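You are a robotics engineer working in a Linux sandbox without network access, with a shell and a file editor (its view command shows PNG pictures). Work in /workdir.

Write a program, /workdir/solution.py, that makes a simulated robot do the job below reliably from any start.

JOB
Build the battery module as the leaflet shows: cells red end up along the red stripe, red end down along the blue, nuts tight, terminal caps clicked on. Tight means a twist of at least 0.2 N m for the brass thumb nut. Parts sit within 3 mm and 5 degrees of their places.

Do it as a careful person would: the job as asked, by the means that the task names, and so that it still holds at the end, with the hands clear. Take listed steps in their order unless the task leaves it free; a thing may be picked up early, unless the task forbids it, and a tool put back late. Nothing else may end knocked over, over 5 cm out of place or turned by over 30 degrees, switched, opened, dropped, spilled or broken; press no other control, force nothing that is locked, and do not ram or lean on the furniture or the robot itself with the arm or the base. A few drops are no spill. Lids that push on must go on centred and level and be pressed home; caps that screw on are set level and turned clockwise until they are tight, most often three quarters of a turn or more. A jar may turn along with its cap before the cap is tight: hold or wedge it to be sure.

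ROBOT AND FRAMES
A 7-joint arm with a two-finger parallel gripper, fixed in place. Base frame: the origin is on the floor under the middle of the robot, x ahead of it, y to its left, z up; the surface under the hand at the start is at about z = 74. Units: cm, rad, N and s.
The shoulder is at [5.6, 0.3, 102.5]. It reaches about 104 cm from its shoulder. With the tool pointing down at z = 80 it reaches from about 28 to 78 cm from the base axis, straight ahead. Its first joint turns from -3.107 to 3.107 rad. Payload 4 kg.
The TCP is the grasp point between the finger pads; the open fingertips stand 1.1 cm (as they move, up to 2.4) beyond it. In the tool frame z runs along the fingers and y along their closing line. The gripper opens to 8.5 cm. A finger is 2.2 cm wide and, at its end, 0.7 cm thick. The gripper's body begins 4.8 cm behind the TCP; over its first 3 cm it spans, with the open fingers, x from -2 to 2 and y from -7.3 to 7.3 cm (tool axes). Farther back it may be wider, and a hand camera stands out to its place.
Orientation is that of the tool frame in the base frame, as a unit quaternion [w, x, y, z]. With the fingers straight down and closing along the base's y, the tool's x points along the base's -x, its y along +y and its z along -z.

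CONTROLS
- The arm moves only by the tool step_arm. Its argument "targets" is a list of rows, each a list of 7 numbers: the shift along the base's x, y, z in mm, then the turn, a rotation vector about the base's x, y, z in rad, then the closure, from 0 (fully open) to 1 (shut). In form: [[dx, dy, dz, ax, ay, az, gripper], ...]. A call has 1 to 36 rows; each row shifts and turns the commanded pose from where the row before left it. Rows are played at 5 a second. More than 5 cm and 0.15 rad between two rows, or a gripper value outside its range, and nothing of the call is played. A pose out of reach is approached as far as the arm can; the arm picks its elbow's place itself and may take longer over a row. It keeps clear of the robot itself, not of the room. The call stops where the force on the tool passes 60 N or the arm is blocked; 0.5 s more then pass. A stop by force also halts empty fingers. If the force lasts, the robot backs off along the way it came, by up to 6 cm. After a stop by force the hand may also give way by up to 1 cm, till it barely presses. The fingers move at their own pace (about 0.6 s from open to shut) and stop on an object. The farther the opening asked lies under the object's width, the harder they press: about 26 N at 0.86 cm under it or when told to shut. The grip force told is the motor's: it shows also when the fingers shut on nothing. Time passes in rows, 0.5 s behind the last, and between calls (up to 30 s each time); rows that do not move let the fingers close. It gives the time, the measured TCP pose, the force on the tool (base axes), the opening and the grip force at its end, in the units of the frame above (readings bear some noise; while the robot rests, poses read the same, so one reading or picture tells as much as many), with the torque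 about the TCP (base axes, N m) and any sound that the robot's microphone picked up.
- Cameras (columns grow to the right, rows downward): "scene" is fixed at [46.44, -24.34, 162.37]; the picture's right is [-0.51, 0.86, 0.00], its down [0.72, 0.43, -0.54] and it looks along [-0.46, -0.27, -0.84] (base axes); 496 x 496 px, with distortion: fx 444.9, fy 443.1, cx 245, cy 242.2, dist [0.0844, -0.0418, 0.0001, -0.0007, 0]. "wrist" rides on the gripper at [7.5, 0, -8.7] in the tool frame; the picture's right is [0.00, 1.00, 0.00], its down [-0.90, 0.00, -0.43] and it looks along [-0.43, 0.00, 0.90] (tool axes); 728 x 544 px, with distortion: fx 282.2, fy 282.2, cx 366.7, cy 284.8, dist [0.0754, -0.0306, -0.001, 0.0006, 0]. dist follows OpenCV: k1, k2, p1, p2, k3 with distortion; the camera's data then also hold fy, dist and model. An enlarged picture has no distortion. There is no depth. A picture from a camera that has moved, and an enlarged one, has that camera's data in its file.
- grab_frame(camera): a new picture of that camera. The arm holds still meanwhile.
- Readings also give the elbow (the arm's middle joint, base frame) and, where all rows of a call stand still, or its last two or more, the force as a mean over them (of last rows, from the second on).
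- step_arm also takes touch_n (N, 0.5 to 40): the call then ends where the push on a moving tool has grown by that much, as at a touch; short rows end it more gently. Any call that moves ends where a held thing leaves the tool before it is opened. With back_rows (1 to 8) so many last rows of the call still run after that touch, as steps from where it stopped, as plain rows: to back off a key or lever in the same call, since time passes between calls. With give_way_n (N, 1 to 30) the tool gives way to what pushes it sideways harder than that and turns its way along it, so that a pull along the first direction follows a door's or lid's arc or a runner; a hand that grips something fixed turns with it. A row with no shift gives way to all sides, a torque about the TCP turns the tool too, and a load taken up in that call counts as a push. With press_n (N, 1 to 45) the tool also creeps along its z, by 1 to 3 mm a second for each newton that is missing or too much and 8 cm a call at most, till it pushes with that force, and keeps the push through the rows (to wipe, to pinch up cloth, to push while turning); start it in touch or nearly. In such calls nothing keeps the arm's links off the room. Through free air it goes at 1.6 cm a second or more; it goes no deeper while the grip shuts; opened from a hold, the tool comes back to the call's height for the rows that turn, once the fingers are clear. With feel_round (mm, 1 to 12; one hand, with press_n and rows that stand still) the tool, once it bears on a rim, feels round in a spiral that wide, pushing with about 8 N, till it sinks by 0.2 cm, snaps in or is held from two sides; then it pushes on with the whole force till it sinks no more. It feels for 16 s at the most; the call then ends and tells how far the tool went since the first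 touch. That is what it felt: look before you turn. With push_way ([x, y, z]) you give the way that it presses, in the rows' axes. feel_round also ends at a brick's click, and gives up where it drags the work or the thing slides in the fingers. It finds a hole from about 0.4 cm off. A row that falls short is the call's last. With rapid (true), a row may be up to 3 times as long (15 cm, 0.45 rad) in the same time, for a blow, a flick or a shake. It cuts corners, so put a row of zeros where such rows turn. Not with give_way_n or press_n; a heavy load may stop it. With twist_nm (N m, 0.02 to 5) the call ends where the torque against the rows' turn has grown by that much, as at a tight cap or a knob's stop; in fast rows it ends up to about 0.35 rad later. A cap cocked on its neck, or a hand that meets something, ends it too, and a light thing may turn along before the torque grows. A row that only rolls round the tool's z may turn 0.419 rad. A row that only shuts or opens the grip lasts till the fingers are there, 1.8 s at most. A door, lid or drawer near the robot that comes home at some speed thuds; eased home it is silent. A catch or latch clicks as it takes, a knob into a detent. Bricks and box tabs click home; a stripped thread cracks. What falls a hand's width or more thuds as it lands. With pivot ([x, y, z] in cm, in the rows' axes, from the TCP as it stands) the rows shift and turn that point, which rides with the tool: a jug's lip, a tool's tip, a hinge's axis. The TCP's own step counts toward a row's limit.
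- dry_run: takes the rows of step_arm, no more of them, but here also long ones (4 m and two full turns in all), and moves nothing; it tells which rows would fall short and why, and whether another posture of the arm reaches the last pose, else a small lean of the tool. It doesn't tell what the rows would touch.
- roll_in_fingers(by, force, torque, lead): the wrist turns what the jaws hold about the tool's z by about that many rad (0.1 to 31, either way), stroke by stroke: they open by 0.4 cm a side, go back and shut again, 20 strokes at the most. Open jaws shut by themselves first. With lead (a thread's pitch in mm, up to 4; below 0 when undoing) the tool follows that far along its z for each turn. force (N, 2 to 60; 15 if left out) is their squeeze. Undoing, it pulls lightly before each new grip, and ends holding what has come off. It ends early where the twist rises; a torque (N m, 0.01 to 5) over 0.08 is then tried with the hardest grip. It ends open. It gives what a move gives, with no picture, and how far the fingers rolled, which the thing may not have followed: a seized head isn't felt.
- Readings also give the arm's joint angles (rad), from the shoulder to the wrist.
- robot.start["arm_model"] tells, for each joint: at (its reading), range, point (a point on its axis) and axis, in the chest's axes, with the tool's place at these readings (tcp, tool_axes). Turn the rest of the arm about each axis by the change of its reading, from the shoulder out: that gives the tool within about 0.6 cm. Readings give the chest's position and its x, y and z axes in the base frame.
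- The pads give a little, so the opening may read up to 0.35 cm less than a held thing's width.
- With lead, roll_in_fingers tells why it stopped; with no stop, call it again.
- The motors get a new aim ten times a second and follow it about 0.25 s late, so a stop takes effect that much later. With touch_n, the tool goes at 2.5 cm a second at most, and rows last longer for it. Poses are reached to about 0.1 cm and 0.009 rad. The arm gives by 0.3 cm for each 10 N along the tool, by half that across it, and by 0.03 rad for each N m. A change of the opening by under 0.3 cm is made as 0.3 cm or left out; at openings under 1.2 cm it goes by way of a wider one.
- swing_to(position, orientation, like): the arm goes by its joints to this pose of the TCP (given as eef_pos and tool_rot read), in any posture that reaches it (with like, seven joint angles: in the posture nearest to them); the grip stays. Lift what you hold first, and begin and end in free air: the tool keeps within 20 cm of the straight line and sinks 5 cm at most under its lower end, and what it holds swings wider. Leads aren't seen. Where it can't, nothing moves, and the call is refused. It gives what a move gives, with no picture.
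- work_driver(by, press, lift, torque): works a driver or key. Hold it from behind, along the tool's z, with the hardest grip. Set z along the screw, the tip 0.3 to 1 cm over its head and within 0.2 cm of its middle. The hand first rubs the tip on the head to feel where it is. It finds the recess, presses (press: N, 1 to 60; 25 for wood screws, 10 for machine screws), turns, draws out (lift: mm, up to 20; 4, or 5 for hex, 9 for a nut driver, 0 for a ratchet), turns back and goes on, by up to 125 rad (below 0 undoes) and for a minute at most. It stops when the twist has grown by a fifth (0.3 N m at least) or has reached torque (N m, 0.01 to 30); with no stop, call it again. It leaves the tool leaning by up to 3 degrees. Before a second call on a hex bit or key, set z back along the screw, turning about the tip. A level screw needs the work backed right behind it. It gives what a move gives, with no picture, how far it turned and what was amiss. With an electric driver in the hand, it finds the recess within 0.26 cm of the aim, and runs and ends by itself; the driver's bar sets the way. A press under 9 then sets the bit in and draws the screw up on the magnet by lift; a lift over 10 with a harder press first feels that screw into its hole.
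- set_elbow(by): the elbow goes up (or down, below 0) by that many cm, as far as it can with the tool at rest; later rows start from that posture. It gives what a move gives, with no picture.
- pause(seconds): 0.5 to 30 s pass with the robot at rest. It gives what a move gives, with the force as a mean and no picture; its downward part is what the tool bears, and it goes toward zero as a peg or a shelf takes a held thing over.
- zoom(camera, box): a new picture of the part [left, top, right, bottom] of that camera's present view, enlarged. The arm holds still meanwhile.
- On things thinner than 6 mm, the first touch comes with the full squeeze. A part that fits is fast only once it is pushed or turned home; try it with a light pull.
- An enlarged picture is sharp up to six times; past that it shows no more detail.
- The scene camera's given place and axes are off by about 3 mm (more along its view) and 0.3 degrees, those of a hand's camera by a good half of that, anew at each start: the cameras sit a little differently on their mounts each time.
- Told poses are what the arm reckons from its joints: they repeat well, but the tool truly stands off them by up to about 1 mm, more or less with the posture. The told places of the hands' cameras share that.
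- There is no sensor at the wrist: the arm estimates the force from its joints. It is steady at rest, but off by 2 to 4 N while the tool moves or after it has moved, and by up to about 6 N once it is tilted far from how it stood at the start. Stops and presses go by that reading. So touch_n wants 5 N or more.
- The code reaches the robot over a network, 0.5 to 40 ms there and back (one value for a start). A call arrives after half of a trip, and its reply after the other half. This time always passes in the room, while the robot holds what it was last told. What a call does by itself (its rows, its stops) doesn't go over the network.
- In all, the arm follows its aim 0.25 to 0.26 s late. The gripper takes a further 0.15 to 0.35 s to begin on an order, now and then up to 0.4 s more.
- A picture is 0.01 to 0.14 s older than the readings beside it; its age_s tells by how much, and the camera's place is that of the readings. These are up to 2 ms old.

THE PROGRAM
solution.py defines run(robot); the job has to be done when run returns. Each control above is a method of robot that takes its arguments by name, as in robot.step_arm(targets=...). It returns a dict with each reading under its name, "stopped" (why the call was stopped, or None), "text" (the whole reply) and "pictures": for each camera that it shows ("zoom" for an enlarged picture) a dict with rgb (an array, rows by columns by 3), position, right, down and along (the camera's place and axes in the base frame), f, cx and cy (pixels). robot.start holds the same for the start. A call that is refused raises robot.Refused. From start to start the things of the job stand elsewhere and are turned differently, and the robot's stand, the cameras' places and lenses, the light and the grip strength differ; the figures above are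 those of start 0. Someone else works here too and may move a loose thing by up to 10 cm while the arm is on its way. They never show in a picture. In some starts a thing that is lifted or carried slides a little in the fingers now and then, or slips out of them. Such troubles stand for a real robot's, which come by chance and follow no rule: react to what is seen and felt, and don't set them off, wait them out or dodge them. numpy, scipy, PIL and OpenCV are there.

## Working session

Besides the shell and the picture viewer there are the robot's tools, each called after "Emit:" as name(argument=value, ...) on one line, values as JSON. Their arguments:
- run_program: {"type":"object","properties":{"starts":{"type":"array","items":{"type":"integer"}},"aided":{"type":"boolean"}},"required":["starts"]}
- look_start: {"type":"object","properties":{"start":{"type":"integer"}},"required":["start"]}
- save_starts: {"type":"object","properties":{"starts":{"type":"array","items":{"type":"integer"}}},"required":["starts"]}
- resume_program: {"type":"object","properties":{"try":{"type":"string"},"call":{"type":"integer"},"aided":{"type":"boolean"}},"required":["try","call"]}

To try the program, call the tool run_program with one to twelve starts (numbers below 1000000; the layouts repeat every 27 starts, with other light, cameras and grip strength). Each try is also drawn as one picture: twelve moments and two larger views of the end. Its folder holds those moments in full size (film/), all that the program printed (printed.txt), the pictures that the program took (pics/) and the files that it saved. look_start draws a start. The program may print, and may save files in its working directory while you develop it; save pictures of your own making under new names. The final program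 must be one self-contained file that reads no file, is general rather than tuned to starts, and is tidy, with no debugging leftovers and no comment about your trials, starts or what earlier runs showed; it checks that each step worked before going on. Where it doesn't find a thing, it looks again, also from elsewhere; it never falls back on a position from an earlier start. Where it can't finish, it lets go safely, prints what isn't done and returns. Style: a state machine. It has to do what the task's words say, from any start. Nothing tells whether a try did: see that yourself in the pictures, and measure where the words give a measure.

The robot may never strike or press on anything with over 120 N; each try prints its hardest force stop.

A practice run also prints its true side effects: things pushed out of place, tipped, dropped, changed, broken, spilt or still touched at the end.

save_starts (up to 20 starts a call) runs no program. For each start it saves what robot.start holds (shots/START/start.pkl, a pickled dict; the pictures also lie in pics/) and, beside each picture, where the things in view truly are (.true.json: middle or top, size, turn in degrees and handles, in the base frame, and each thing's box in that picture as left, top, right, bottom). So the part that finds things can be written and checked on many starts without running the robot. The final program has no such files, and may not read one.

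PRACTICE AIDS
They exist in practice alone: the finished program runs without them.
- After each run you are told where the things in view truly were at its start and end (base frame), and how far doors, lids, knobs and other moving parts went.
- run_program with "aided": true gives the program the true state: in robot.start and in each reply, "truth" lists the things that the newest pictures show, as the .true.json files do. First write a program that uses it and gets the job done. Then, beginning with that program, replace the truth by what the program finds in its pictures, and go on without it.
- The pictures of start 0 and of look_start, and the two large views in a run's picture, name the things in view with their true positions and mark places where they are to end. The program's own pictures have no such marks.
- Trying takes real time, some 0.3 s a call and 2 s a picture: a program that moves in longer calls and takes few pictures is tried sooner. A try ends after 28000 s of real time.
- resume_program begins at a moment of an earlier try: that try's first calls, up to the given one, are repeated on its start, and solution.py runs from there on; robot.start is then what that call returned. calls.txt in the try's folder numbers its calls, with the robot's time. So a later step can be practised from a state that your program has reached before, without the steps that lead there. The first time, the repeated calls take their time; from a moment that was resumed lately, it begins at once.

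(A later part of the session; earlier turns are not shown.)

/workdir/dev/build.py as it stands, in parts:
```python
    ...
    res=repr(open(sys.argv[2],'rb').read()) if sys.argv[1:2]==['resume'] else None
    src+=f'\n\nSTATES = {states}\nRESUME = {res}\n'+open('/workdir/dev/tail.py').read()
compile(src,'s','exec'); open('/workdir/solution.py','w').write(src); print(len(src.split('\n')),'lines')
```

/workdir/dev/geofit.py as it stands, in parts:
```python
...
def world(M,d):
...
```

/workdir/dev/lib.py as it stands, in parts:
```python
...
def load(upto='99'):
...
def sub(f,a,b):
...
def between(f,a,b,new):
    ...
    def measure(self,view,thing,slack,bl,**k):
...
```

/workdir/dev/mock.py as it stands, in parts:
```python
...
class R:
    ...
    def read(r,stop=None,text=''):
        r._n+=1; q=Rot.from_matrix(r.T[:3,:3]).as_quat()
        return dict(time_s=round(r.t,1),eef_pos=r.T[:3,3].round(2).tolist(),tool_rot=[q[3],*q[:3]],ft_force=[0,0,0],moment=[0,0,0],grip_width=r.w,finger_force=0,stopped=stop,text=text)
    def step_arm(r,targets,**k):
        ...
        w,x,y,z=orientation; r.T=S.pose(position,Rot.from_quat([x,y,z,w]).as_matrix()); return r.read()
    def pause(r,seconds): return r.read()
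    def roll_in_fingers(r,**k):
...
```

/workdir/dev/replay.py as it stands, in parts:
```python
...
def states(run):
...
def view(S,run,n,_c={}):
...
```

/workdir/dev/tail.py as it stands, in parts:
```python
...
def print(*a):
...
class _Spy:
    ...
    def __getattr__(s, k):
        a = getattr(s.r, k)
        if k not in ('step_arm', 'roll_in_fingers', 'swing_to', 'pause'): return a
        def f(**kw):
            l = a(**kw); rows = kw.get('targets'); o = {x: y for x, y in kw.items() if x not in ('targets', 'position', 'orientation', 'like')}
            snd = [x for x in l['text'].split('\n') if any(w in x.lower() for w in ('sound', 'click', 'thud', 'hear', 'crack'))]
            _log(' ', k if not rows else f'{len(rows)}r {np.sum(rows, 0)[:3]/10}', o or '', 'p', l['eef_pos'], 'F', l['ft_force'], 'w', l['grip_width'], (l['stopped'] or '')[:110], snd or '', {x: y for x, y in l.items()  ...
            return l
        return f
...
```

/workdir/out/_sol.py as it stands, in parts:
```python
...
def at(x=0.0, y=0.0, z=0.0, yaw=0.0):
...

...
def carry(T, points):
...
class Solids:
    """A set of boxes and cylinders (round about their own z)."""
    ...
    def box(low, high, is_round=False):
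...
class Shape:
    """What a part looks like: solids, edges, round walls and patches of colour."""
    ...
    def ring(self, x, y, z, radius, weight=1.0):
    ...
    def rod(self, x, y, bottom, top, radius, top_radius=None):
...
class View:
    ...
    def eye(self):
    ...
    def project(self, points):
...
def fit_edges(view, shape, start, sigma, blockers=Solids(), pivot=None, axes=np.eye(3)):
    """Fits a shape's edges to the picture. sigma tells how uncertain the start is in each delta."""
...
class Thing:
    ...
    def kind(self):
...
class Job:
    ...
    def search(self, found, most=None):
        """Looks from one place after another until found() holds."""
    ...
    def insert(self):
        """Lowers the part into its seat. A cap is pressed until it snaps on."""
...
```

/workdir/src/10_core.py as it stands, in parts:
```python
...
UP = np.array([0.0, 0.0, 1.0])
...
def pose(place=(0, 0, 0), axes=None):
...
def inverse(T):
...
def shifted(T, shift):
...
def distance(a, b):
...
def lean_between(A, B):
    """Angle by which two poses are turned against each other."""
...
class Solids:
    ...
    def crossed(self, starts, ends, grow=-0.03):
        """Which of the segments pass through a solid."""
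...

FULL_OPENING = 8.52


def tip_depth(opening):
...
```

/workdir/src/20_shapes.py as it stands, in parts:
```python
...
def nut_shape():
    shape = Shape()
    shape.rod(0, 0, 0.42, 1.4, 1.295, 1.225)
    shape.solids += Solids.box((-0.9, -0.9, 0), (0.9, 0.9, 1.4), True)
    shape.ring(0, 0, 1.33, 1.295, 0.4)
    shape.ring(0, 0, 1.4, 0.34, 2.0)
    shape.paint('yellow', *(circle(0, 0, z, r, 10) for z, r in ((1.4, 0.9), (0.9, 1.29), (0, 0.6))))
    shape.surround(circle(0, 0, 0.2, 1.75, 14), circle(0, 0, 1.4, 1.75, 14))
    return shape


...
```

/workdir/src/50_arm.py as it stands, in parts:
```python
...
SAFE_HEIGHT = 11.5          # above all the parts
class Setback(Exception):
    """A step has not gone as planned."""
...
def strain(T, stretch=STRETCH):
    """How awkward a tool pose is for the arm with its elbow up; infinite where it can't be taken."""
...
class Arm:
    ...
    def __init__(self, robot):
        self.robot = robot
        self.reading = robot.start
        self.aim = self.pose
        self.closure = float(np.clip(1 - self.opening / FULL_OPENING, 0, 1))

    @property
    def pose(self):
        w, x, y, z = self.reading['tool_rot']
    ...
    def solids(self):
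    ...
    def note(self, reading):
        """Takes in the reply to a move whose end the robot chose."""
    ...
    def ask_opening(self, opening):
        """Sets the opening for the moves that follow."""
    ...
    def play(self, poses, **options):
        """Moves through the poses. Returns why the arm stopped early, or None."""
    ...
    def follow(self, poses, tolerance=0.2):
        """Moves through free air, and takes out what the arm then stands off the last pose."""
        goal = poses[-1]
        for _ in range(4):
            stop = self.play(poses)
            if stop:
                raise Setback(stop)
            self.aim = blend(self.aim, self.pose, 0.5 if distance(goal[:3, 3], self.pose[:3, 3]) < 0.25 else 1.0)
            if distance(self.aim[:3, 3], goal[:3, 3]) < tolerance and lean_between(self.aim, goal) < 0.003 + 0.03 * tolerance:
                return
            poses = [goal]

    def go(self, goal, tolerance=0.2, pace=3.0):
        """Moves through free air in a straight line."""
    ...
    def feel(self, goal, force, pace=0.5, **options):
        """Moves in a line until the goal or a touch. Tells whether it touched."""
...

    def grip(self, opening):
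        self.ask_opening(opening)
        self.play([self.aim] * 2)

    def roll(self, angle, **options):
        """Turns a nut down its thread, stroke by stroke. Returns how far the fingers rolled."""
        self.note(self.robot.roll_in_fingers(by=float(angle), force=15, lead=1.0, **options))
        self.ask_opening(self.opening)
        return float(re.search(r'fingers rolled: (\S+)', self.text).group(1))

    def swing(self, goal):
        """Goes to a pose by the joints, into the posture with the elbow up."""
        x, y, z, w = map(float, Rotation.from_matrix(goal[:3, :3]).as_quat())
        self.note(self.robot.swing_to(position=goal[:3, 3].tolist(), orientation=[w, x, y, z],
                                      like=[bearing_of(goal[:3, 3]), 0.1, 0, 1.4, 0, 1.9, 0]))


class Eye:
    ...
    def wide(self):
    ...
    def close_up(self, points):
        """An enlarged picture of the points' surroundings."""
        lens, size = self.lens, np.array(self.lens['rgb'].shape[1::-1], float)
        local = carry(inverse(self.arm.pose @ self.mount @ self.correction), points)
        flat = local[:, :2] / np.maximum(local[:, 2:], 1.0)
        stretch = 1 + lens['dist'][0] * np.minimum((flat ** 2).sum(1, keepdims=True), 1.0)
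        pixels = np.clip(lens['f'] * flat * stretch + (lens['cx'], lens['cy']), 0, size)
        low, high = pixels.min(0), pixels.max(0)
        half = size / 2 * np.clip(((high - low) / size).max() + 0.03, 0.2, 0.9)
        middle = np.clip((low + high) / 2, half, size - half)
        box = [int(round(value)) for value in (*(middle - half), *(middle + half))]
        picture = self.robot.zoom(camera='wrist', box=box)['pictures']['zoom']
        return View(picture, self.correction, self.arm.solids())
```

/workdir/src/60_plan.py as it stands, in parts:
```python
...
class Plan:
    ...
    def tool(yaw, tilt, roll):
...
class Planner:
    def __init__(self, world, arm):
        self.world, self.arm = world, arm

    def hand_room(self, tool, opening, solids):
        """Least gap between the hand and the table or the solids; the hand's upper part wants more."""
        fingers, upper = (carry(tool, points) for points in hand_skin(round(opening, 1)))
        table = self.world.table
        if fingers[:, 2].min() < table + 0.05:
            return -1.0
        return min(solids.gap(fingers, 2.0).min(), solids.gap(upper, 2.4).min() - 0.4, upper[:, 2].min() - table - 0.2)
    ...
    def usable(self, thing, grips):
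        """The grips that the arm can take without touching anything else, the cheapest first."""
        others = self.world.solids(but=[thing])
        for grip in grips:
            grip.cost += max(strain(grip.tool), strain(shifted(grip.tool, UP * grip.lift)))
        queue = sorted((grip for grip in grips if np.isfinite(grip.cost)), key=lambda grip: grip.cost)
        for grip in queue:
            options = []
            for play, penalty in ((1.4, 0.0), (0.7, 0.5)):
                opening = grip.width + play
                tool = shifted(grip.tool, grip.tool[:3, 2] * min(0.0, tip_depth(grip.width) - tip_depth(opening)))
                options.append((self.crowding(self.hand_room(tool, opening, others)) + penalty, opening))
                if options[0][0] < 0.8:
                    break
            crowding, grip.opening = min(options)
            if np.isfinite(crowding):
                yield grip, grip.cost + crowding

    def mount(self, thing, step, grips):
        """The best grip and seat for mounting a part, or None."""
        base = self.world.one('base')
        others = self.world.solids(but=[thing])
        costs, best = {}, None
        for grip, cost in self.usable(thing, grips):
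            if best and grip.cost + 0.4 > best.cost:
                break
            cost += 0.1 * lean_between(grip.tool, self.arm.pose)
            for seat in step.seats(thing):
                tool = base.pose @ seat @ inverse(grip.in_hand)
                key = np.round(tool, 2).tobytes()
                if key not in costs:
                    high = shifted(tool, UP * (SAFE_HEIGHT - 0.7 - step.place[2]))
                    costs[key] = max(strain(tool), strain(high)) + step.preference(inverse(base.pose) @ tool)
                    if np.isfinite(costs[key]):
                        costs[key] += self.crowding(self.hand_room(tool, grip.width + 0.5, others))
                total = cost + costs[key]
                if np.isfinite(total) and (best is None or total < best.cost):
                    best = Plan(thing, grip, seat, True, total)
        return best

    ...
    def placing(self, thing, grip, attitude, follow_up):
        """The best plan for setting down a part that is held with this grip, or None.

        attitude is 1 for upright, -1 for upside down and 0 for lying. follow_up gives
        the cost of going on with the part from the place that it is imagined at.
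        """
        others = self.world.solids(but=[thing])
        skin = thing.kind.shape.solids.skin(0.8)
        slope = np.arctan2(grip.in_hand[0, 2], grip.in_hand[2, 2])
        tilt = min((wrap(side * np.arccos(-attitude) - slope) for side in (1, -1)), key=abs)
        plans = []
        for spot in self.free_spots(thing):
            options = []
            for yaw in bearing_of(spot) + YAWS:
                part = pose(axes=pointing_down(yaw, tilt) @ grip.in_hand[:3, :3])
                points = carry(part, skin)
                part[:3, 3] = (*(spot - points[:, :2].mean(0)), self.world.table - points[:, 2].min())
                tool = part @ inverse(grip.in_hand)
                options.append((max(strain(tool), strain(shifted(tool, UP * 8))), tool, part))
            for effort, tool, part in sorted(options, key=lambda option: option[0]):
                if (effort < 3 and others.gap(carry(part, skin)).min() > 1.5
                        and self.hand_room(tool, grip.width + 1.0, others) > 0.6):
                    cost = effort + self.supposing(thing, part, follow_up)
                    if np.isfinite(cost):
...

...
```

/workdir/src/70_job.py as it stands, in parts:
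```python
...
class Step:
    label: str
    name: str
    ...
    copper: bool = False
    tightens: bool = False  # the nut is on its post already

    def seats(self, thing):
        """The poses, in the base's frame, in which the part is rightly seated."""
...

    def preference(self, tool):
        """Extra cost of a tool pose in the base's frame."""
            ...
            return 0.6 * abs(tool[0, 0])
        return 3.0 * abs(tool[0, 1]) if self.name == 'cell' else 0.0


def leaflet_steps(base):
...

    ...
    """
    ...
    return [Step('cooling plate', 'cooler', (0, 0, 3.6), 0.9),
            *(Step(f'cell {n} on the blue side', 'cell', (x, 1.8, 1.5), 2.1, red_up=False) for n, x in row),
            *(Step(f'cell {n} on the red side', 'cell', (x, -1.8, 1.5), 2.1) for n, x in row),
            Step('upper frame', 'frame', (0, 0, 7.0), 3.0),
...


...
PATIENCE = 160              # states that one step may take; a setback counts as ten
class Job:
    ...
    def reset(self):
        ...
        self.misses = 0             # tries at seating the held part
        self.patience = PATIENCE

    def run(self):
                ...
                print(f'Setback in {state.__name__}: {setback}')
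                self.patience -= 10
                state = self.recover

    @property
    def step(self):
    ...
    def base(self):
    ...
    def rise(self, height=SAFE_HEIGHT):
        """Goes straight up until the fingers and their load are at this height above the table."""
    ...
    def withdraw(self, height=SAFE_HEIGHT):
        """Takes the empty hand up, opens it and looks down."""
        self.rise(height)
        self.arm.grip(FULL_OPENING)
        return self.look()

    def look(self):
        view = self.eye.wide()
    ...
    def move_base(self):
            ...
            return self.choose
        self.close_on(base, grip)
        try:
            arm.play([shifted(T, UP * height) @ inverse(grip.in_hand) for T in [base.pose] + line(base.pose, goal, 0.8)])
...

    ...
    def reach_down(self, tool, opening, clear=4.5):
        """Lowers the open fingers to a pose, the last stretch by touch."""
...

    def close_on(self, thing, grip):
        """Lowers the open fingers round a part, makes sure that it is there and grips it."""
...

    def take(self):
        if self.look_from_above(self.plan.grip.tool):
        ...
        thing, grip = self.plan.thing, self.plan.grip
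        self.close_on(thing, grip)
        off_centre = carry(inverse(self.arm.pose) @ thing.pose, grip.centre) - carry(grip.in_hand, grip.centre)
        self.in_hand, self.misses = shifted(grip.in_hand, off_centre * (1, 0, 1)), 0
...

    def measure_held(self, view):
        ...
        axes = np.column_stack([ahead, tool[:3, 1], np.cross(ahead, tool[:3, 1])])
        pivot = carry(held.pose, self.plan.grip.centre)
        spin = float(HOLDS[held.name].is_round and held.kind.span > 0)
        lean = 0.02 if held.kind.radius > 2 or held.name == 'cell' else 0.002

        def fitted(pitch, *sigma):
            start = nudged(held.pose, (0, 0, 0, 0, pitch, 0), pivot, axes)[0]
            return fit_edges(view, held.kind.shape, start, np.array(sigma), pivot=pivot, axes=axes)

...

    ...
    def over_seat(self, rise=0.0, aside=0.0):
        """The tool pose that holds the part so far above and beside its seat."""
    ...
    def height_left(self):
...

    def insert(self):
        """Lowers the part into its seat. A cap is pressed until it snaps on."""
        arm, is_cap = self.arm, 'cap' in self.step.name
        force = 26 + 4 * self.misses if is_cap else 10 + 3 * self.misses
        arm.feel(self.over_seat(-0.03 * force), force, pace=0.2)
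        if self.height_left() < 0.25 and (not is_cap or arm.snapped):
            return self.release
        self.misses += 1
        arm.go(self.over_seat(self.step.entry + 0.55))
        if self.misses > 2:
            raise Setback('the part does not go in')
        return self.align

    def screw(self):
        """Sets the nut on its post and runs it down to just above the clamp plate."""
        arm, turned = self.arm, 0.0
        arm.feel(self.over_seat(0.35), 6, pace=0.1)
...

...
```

```bash
cd /workdir && python - <<'E'
import sys; sys.path.insert(0,'dev')
from lib import *; import replay
S=load()
# nut dimensions from close-ups: grid search on radii with pose free
def shape(r,rt,rb,zb,zc):
    s=S.Shape(); s.rod(0,0,zb,1.4,r,rt); s.solids+=S.Solids.box((-.9,-.9,0),(.9,.9,1.4),True); s.ring(0,0,1.4-zc,r,.4); s.ring(0,0,1.4,rb,2.); return s
from scipy.optimize import minimize
data=[]
for run in ('012_start9','012_start10','012_start0','012_start7'):
    run='runs/'+run; st=replay.states(run)
    import re
    for l in open(run+'/log.txt'):
        m=re.search(r'fit (\d+) nut sup (0.[78]\d) sh 1.00 .* at \[(.*)\]',l)
        if m and abs(float(m.group(3).split()[2])-74)<.01:
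            v,w,s=replay.view(S,run,int(m.group(1))); data.append((v,S.at(*map(float,m.group(3).split()))))
print(len(data))
def score(p):
    sh=shape(*p); tot=0
    for v,T in data[:8]:
        f=S.fit_edges(v,sh,T,np.array([.02,.02,0,0,0,0]))
        pts,pix,nor,tr=f.matches; e=((v.project(S.carry(f.pose,pts))-pix)*nor).sum(1); tot+=(tr*np.exp(-.5*(e/.5)**2)).sum()/len(tr)
    return -tot/8
p0=np.array([1.295,1.225,.34,.42,.07]); print(score(p0))
r=minimize(score,p0,method='Nelder-Mead',options=dict(initial_simplex=np.vstack([p0,p0-0.03*np.eye(5)]),maxfev=150)); print(r.x,r.fun)
E
```

```text
11
-0.5344663639241569
[1.27925927 1.21054366 0.3442722  0.48260609 0.08734062] -0.5904251046488107
```

```bash
cd /workdir && python - <<'E'
import sys; sys.path.insert(0,'dev')
from lib import *
sub('20_shapes.py',"shape.rod(0, 0, 0.42, 1.4, 1.295, 1.225)","shape.rod(0, 0, 0.48, 1.4, 1.275, 1.205)")
sub('20_shapes.py',"""    shape.ring(0, 0, 1.33, 1.295, 0.4)
    shape.ring(0, 0, 1.4, 0.34, 2.0)""","""    shape.ring(0, 0, 1.315, 1.275, 0.4)
    shape.ring(0, 0, 1.4, 0.347, 2.0)""")
sub('50_arm.py',"+ 0.03, 0.2, 0.9)","+ 0.03, 0.36, 0.9)")
# arm
sub('50_arm.py',"""        self.closure = float(np.clip(1 - self.opening / FULL_OPENING, 0, 1))

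    @property""","""        self.closure = float(np.clip(1 - self.opening / FULL_OPENING, 0, 1))
        self.wound = False          # whether the wrist and the elbow may have left their usual posture

    @property""")
between('50_arm.py',"            if distance(self.aim[:3, 3], goal[:3, 3]) < tolerance and","    def go(",'''            miss, lean = distance(self.aim[:3, 3], goal[:3, 3]), lean_between(self.aim, goal)
            if miss < tolerance and lean < 0.003 + 0.03 * tolerance:
                return
            poses = [goal]
        if miss > 1.5 or lean > 0.15:
            self.wound = True
            raise Setback('the arm does not get there')

''')
sub('50_arm.py',"""        self.ask_opening(self.opening)
        return float(""","""        self.ask_opening(self.opening)
        self.wound = True
        return float(""")
sub('50_arm.py','''    def swing(self, goal):''','''    def unwind(self):
        """Turns the wrist toward the middle of its range and lifts the elbow. The TCP stays where it is."""
        twist = self.reading['joint angles'][6]
        self.play([self.aim @ at(yaw=share * (twist - np.clip(twist, -1.2, 1.2))) for share in (0.5, 1.0)])
        self.note(self.robot.set_elbow(by=30))
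        self.wound = False

    def swing(self, goal):''')
sub('70_job.py','''        self.rise(height)
        self.arm.grip(FULL_OPENING)
''','''        self.rise(height)
        if self.arm.wound:
            self.arm.unwind()
        self.arm.grip(FULL_OPENING)
''')
# in-hand fit with blockers
sub('70_job.py',"return fit_edges(view, held.kind.shape, start, np.array(sigma), pivot=pivot, axes=axes)","return fit_edges(view, held.kind.shape, start, np.array(sigma), self.world.solids(but=[held]), pivot, axes)")
# facing
sub('70_job.py',"    tightens: bool = False  # the nut is on its post already\n","    tightens: bool = False  # the nut is on its post already\n    onward: float = 0.0     # the way along the base's x in which the row of cells grows\n")
sub('70_job.py',"        return 3.0 * abs(tool[0, 1]) if self.name == 'cell' else 0.0","        return 3.0 * abs(tool[0, 1]) + 0.8 * (1 - self.onward * tool[0, 0]) if self.name == 'cell' else 0.0")
sub('70_job.py',"(x, 1.8, 1.5), 2.1, red_up=False) for n, x in row),","(x, 1.8, 1.5), 2.1, red_up=False, onward=outward)\n              for n, x in row),")
sub('70_job.py',"(x, -1.8, 1.5), 2.1) for n, x in row),","(x, -1.8, 1.5), 2.1, onward=outward) for n, x in row),")
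# close_on split
between('70_job.py',"    def close_on(self, thing, grip):","    def take(self):",'''    def centre_on(self, thing, grip):
        """Makes sure that the part is between the open fingers, and evens them out."""
        arm, before = self.arm, thing.pose
        fit = self.world.measure(self.eye.wide(), thing, 0.25, self.world.solids(but=[thing]), either_way=False)
        if fit.share < 0.25:
            return
        if fit.support < 0.4:
            raise Setback('the part is not between the fingers')
        thing.pose = fit.pose
        centred = shifted(grip.tool, (carry(thing.pose, grip.centre) - carry(before, grip.centre)) * (1, 1, 0))
        if distance(arm.pose[:3, 3], centred[:3, 3]) > (0.05 if thing.name == 'nut' else 0.1):
            arm.go(centred, 0.05)

    def squeeze(self, grip):
        arm = self.arm
        arm.grip(grip.width - 1.0)
        if not grip.width - 0.45 < arm.opening < grip.width + 0.2:
            opening = arm.opening
            arm.grip(grip.opening)
            raise Setback(f'the fingers closed to {opening} cm, not on the part')

''')
sub('70_job.py',"        self.close_on(base, grip)\n","        self.reach_down(grip.tool, grip.opening, 1.5)\n        self.squeeze(grip)\n")
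sub('70_job.py',"        self.close_on(thing, grip)\n","        self.reach_down(grip.tool, grip.opening, min(grip.lift + 1.0, 4.5))\n        self.centre_on(thing, grip)\n        self.squeeze(grip)\n")
# planner: sight + shunning
sub('60_plan.py',"        self.world, self.arm = world, arm\n","""        self.world, self.arm = world, arm
        self.shunned = []           # tool poses at which the present step has gone wrong

    def effort(self, tool, rise):
        \"\"\"Cost of coming down to a tool pose from so far above.\"\"\"
        failures = sum(distance(T[:2, 3], tool[:2, 3]) < 1.5 and lean_between(T, tool) < 0.15 for T in self.shunned)
        return max(strain(tool), strain(shifted(tool, UP * rise))) + 0.7 * failures
""")
sub('60_plan.py',"grip.cost += max(strain(grip.tool), strain(shifted(grip.tool, UP * grip.lift)))","grip.cost += self.effort(grip.tool, grip.lift)")
sub('60_plan.py',"""            if np.isfinite(crowding):
                yield grip, grip.cost + crowding""","""            if np.isfinite(crowding):
                hidden = others.crossed(carry(thing.pose, thing.kind.shape.edges[::6, :3]), carry(grip.tool, CAMERA))
                yield grip, grip.cost + crowding + 2.0 * hidden.mean() ** 2""")
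sub('60_plan.py',"""                    high = shifted(tool, UP * (SAFE_HEIGHT - 0.7 - step.place[2]))
                    costs[key] = max(strain(tool), strain(high)) + step.preference(inverse(base.pose) @ tool)""","""                    costs[key] = (self.effort(tool, SAFE_HEIGHT - 0.7 - step.place[2])
                                  + step.preference(inverse(base.pose) @ tool))""")
sub('60_plan.py',"options.append((max(strain(tool), strain(shifted(tool, UP * 8))), tool, part))","options.append((self.effort(tool, 8), tool, part))")
sub('10_core.py',"FULL_OPENING = 8.52\n","FULL_OPENING = 8.52\nCAMERA = (7.5, 0.0, -8.7)\n")
sub('70_job.py',"""                self.patience -= 10
""","""                self.patience -= 10
                self.planner.shunned.append(self.arm.pose)
""")
sub('70_job.py',"""        self.patience = PATIENCE
        return self.choose""","""        self.patience, self.planner.shunned = PATIENCE, []
        return self.choose""")
# feel round on retries
between('70_job.py',"    def insert(self):","    def screw(self):",'''    def insert(self):
        """Lowers the part into its seat, feeling round for it after a miss. A cap is pressed until it snaps on."""
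        arm, is_cap = self.arm, 'cap' in self.step.name
        force = 26 + 4 * self.misses if is_cap else 10 + 3 * self.misses
        arm.feel(self.over_seat(-0.03 * force), force, pace=0.2)
        if self.misses and self.height_left() > self.step.entry - 0.4 and not is_cap:
            arm.feel_round(10)
        if self.height_left() < 0.25 and (not is_cap or arm.snapped):
            return self.release
        self.misses += 1
        arm.go(self.over_seat(self.step.entry + 0.55))
        if self.misses > 2:
            raise Setback('the part does not go in')
        return self.align

''')
sub('50_arm.py','''    def grip(self, opening):''','''    def feel_round(self, force):
        """Feels in a spiral for the hole under the held part, and presses it in."""
        self.play([self.aim], press_n=force, feel_round=3, push_way=[0, 0, -1])

    def grip(self, opening):''')
s=open('dev/tail.py').read()
s=s.replace("('step_arm', 'roll_in_fingers', 'swing_to', 'pause')","('step_arm', 'roll_in_fingers', 'swing_to', 'pause', 'set_elbow')").replace("'w', l['grip_width'], ","'w', l['grip_width'], 'j37', round(l['joint angles'][2], 1), round(l['joint angles'][6], 1), ")
open('dev/tail.py','w').write(s)
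s=open('dev/mock.py').read()
s=s.replace("stopped=stop,text=text)","stopped=stop,text=text,**{'joint angles':[0]*7})").replace("    def pause(","    def set_elbow(r,by): return r.read()\n    def pause(")
open('dev/mock.py','w').write(s)
E
for s in 0 3; do python dev/mock.py $s 2>&1 | tail -4; done
```

```text
    return fit_edges(view, held.kind.shape, start, np.array(sigma), self.world.solids(but=[held]), pivot, axes)
TypeError: fit_edges() takes from 4 to 5 positional arguments but 7 were given

0 calls 32 sim 40 cpu 6
    return fit_edges(view, held.kind.shape, start, np.array(sigma), self.world.solids(but=[held]), pivot, axes)
TypeError: fit_edges() takes from 4 to 5 positional arguments but 7 were given

3 calls 22 sim 20 cpu 3
```

```bash
cd /workdir && python - <<'E'
import sys; sys.path.insert(0,'dev')
from lib import *
sub('70_job.py',"            return fit_edges(view, held.kind.shape, start, np.array(sigma), self.world.solids(but=[held]), pivot, axes)","            return fit_edges(view, held.kind.shape, start, np.array(sigma), blockers, pivot=pivot, axes=axes)")
sub('70_job.py',"        pivot = carry(held.pose, self.plan.grip.centre)\n","        pivot, blockers = carry(held.pose, self.plan.grip.centre), self.world.solids(but=[held])\n")
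E
for s in 0 3 10; do python dev/mock.py $s 2>&1 | tail -4; done; python dev/build.py
```

```text
[406] The module is built.
0 calls 406 sim 493 cpu 30
[384] The module is built.
3 calls 384 sim 449 cpu 20
[402] The module is built.
10 calls 402 sim 476 cpu 25
2313 lines
```

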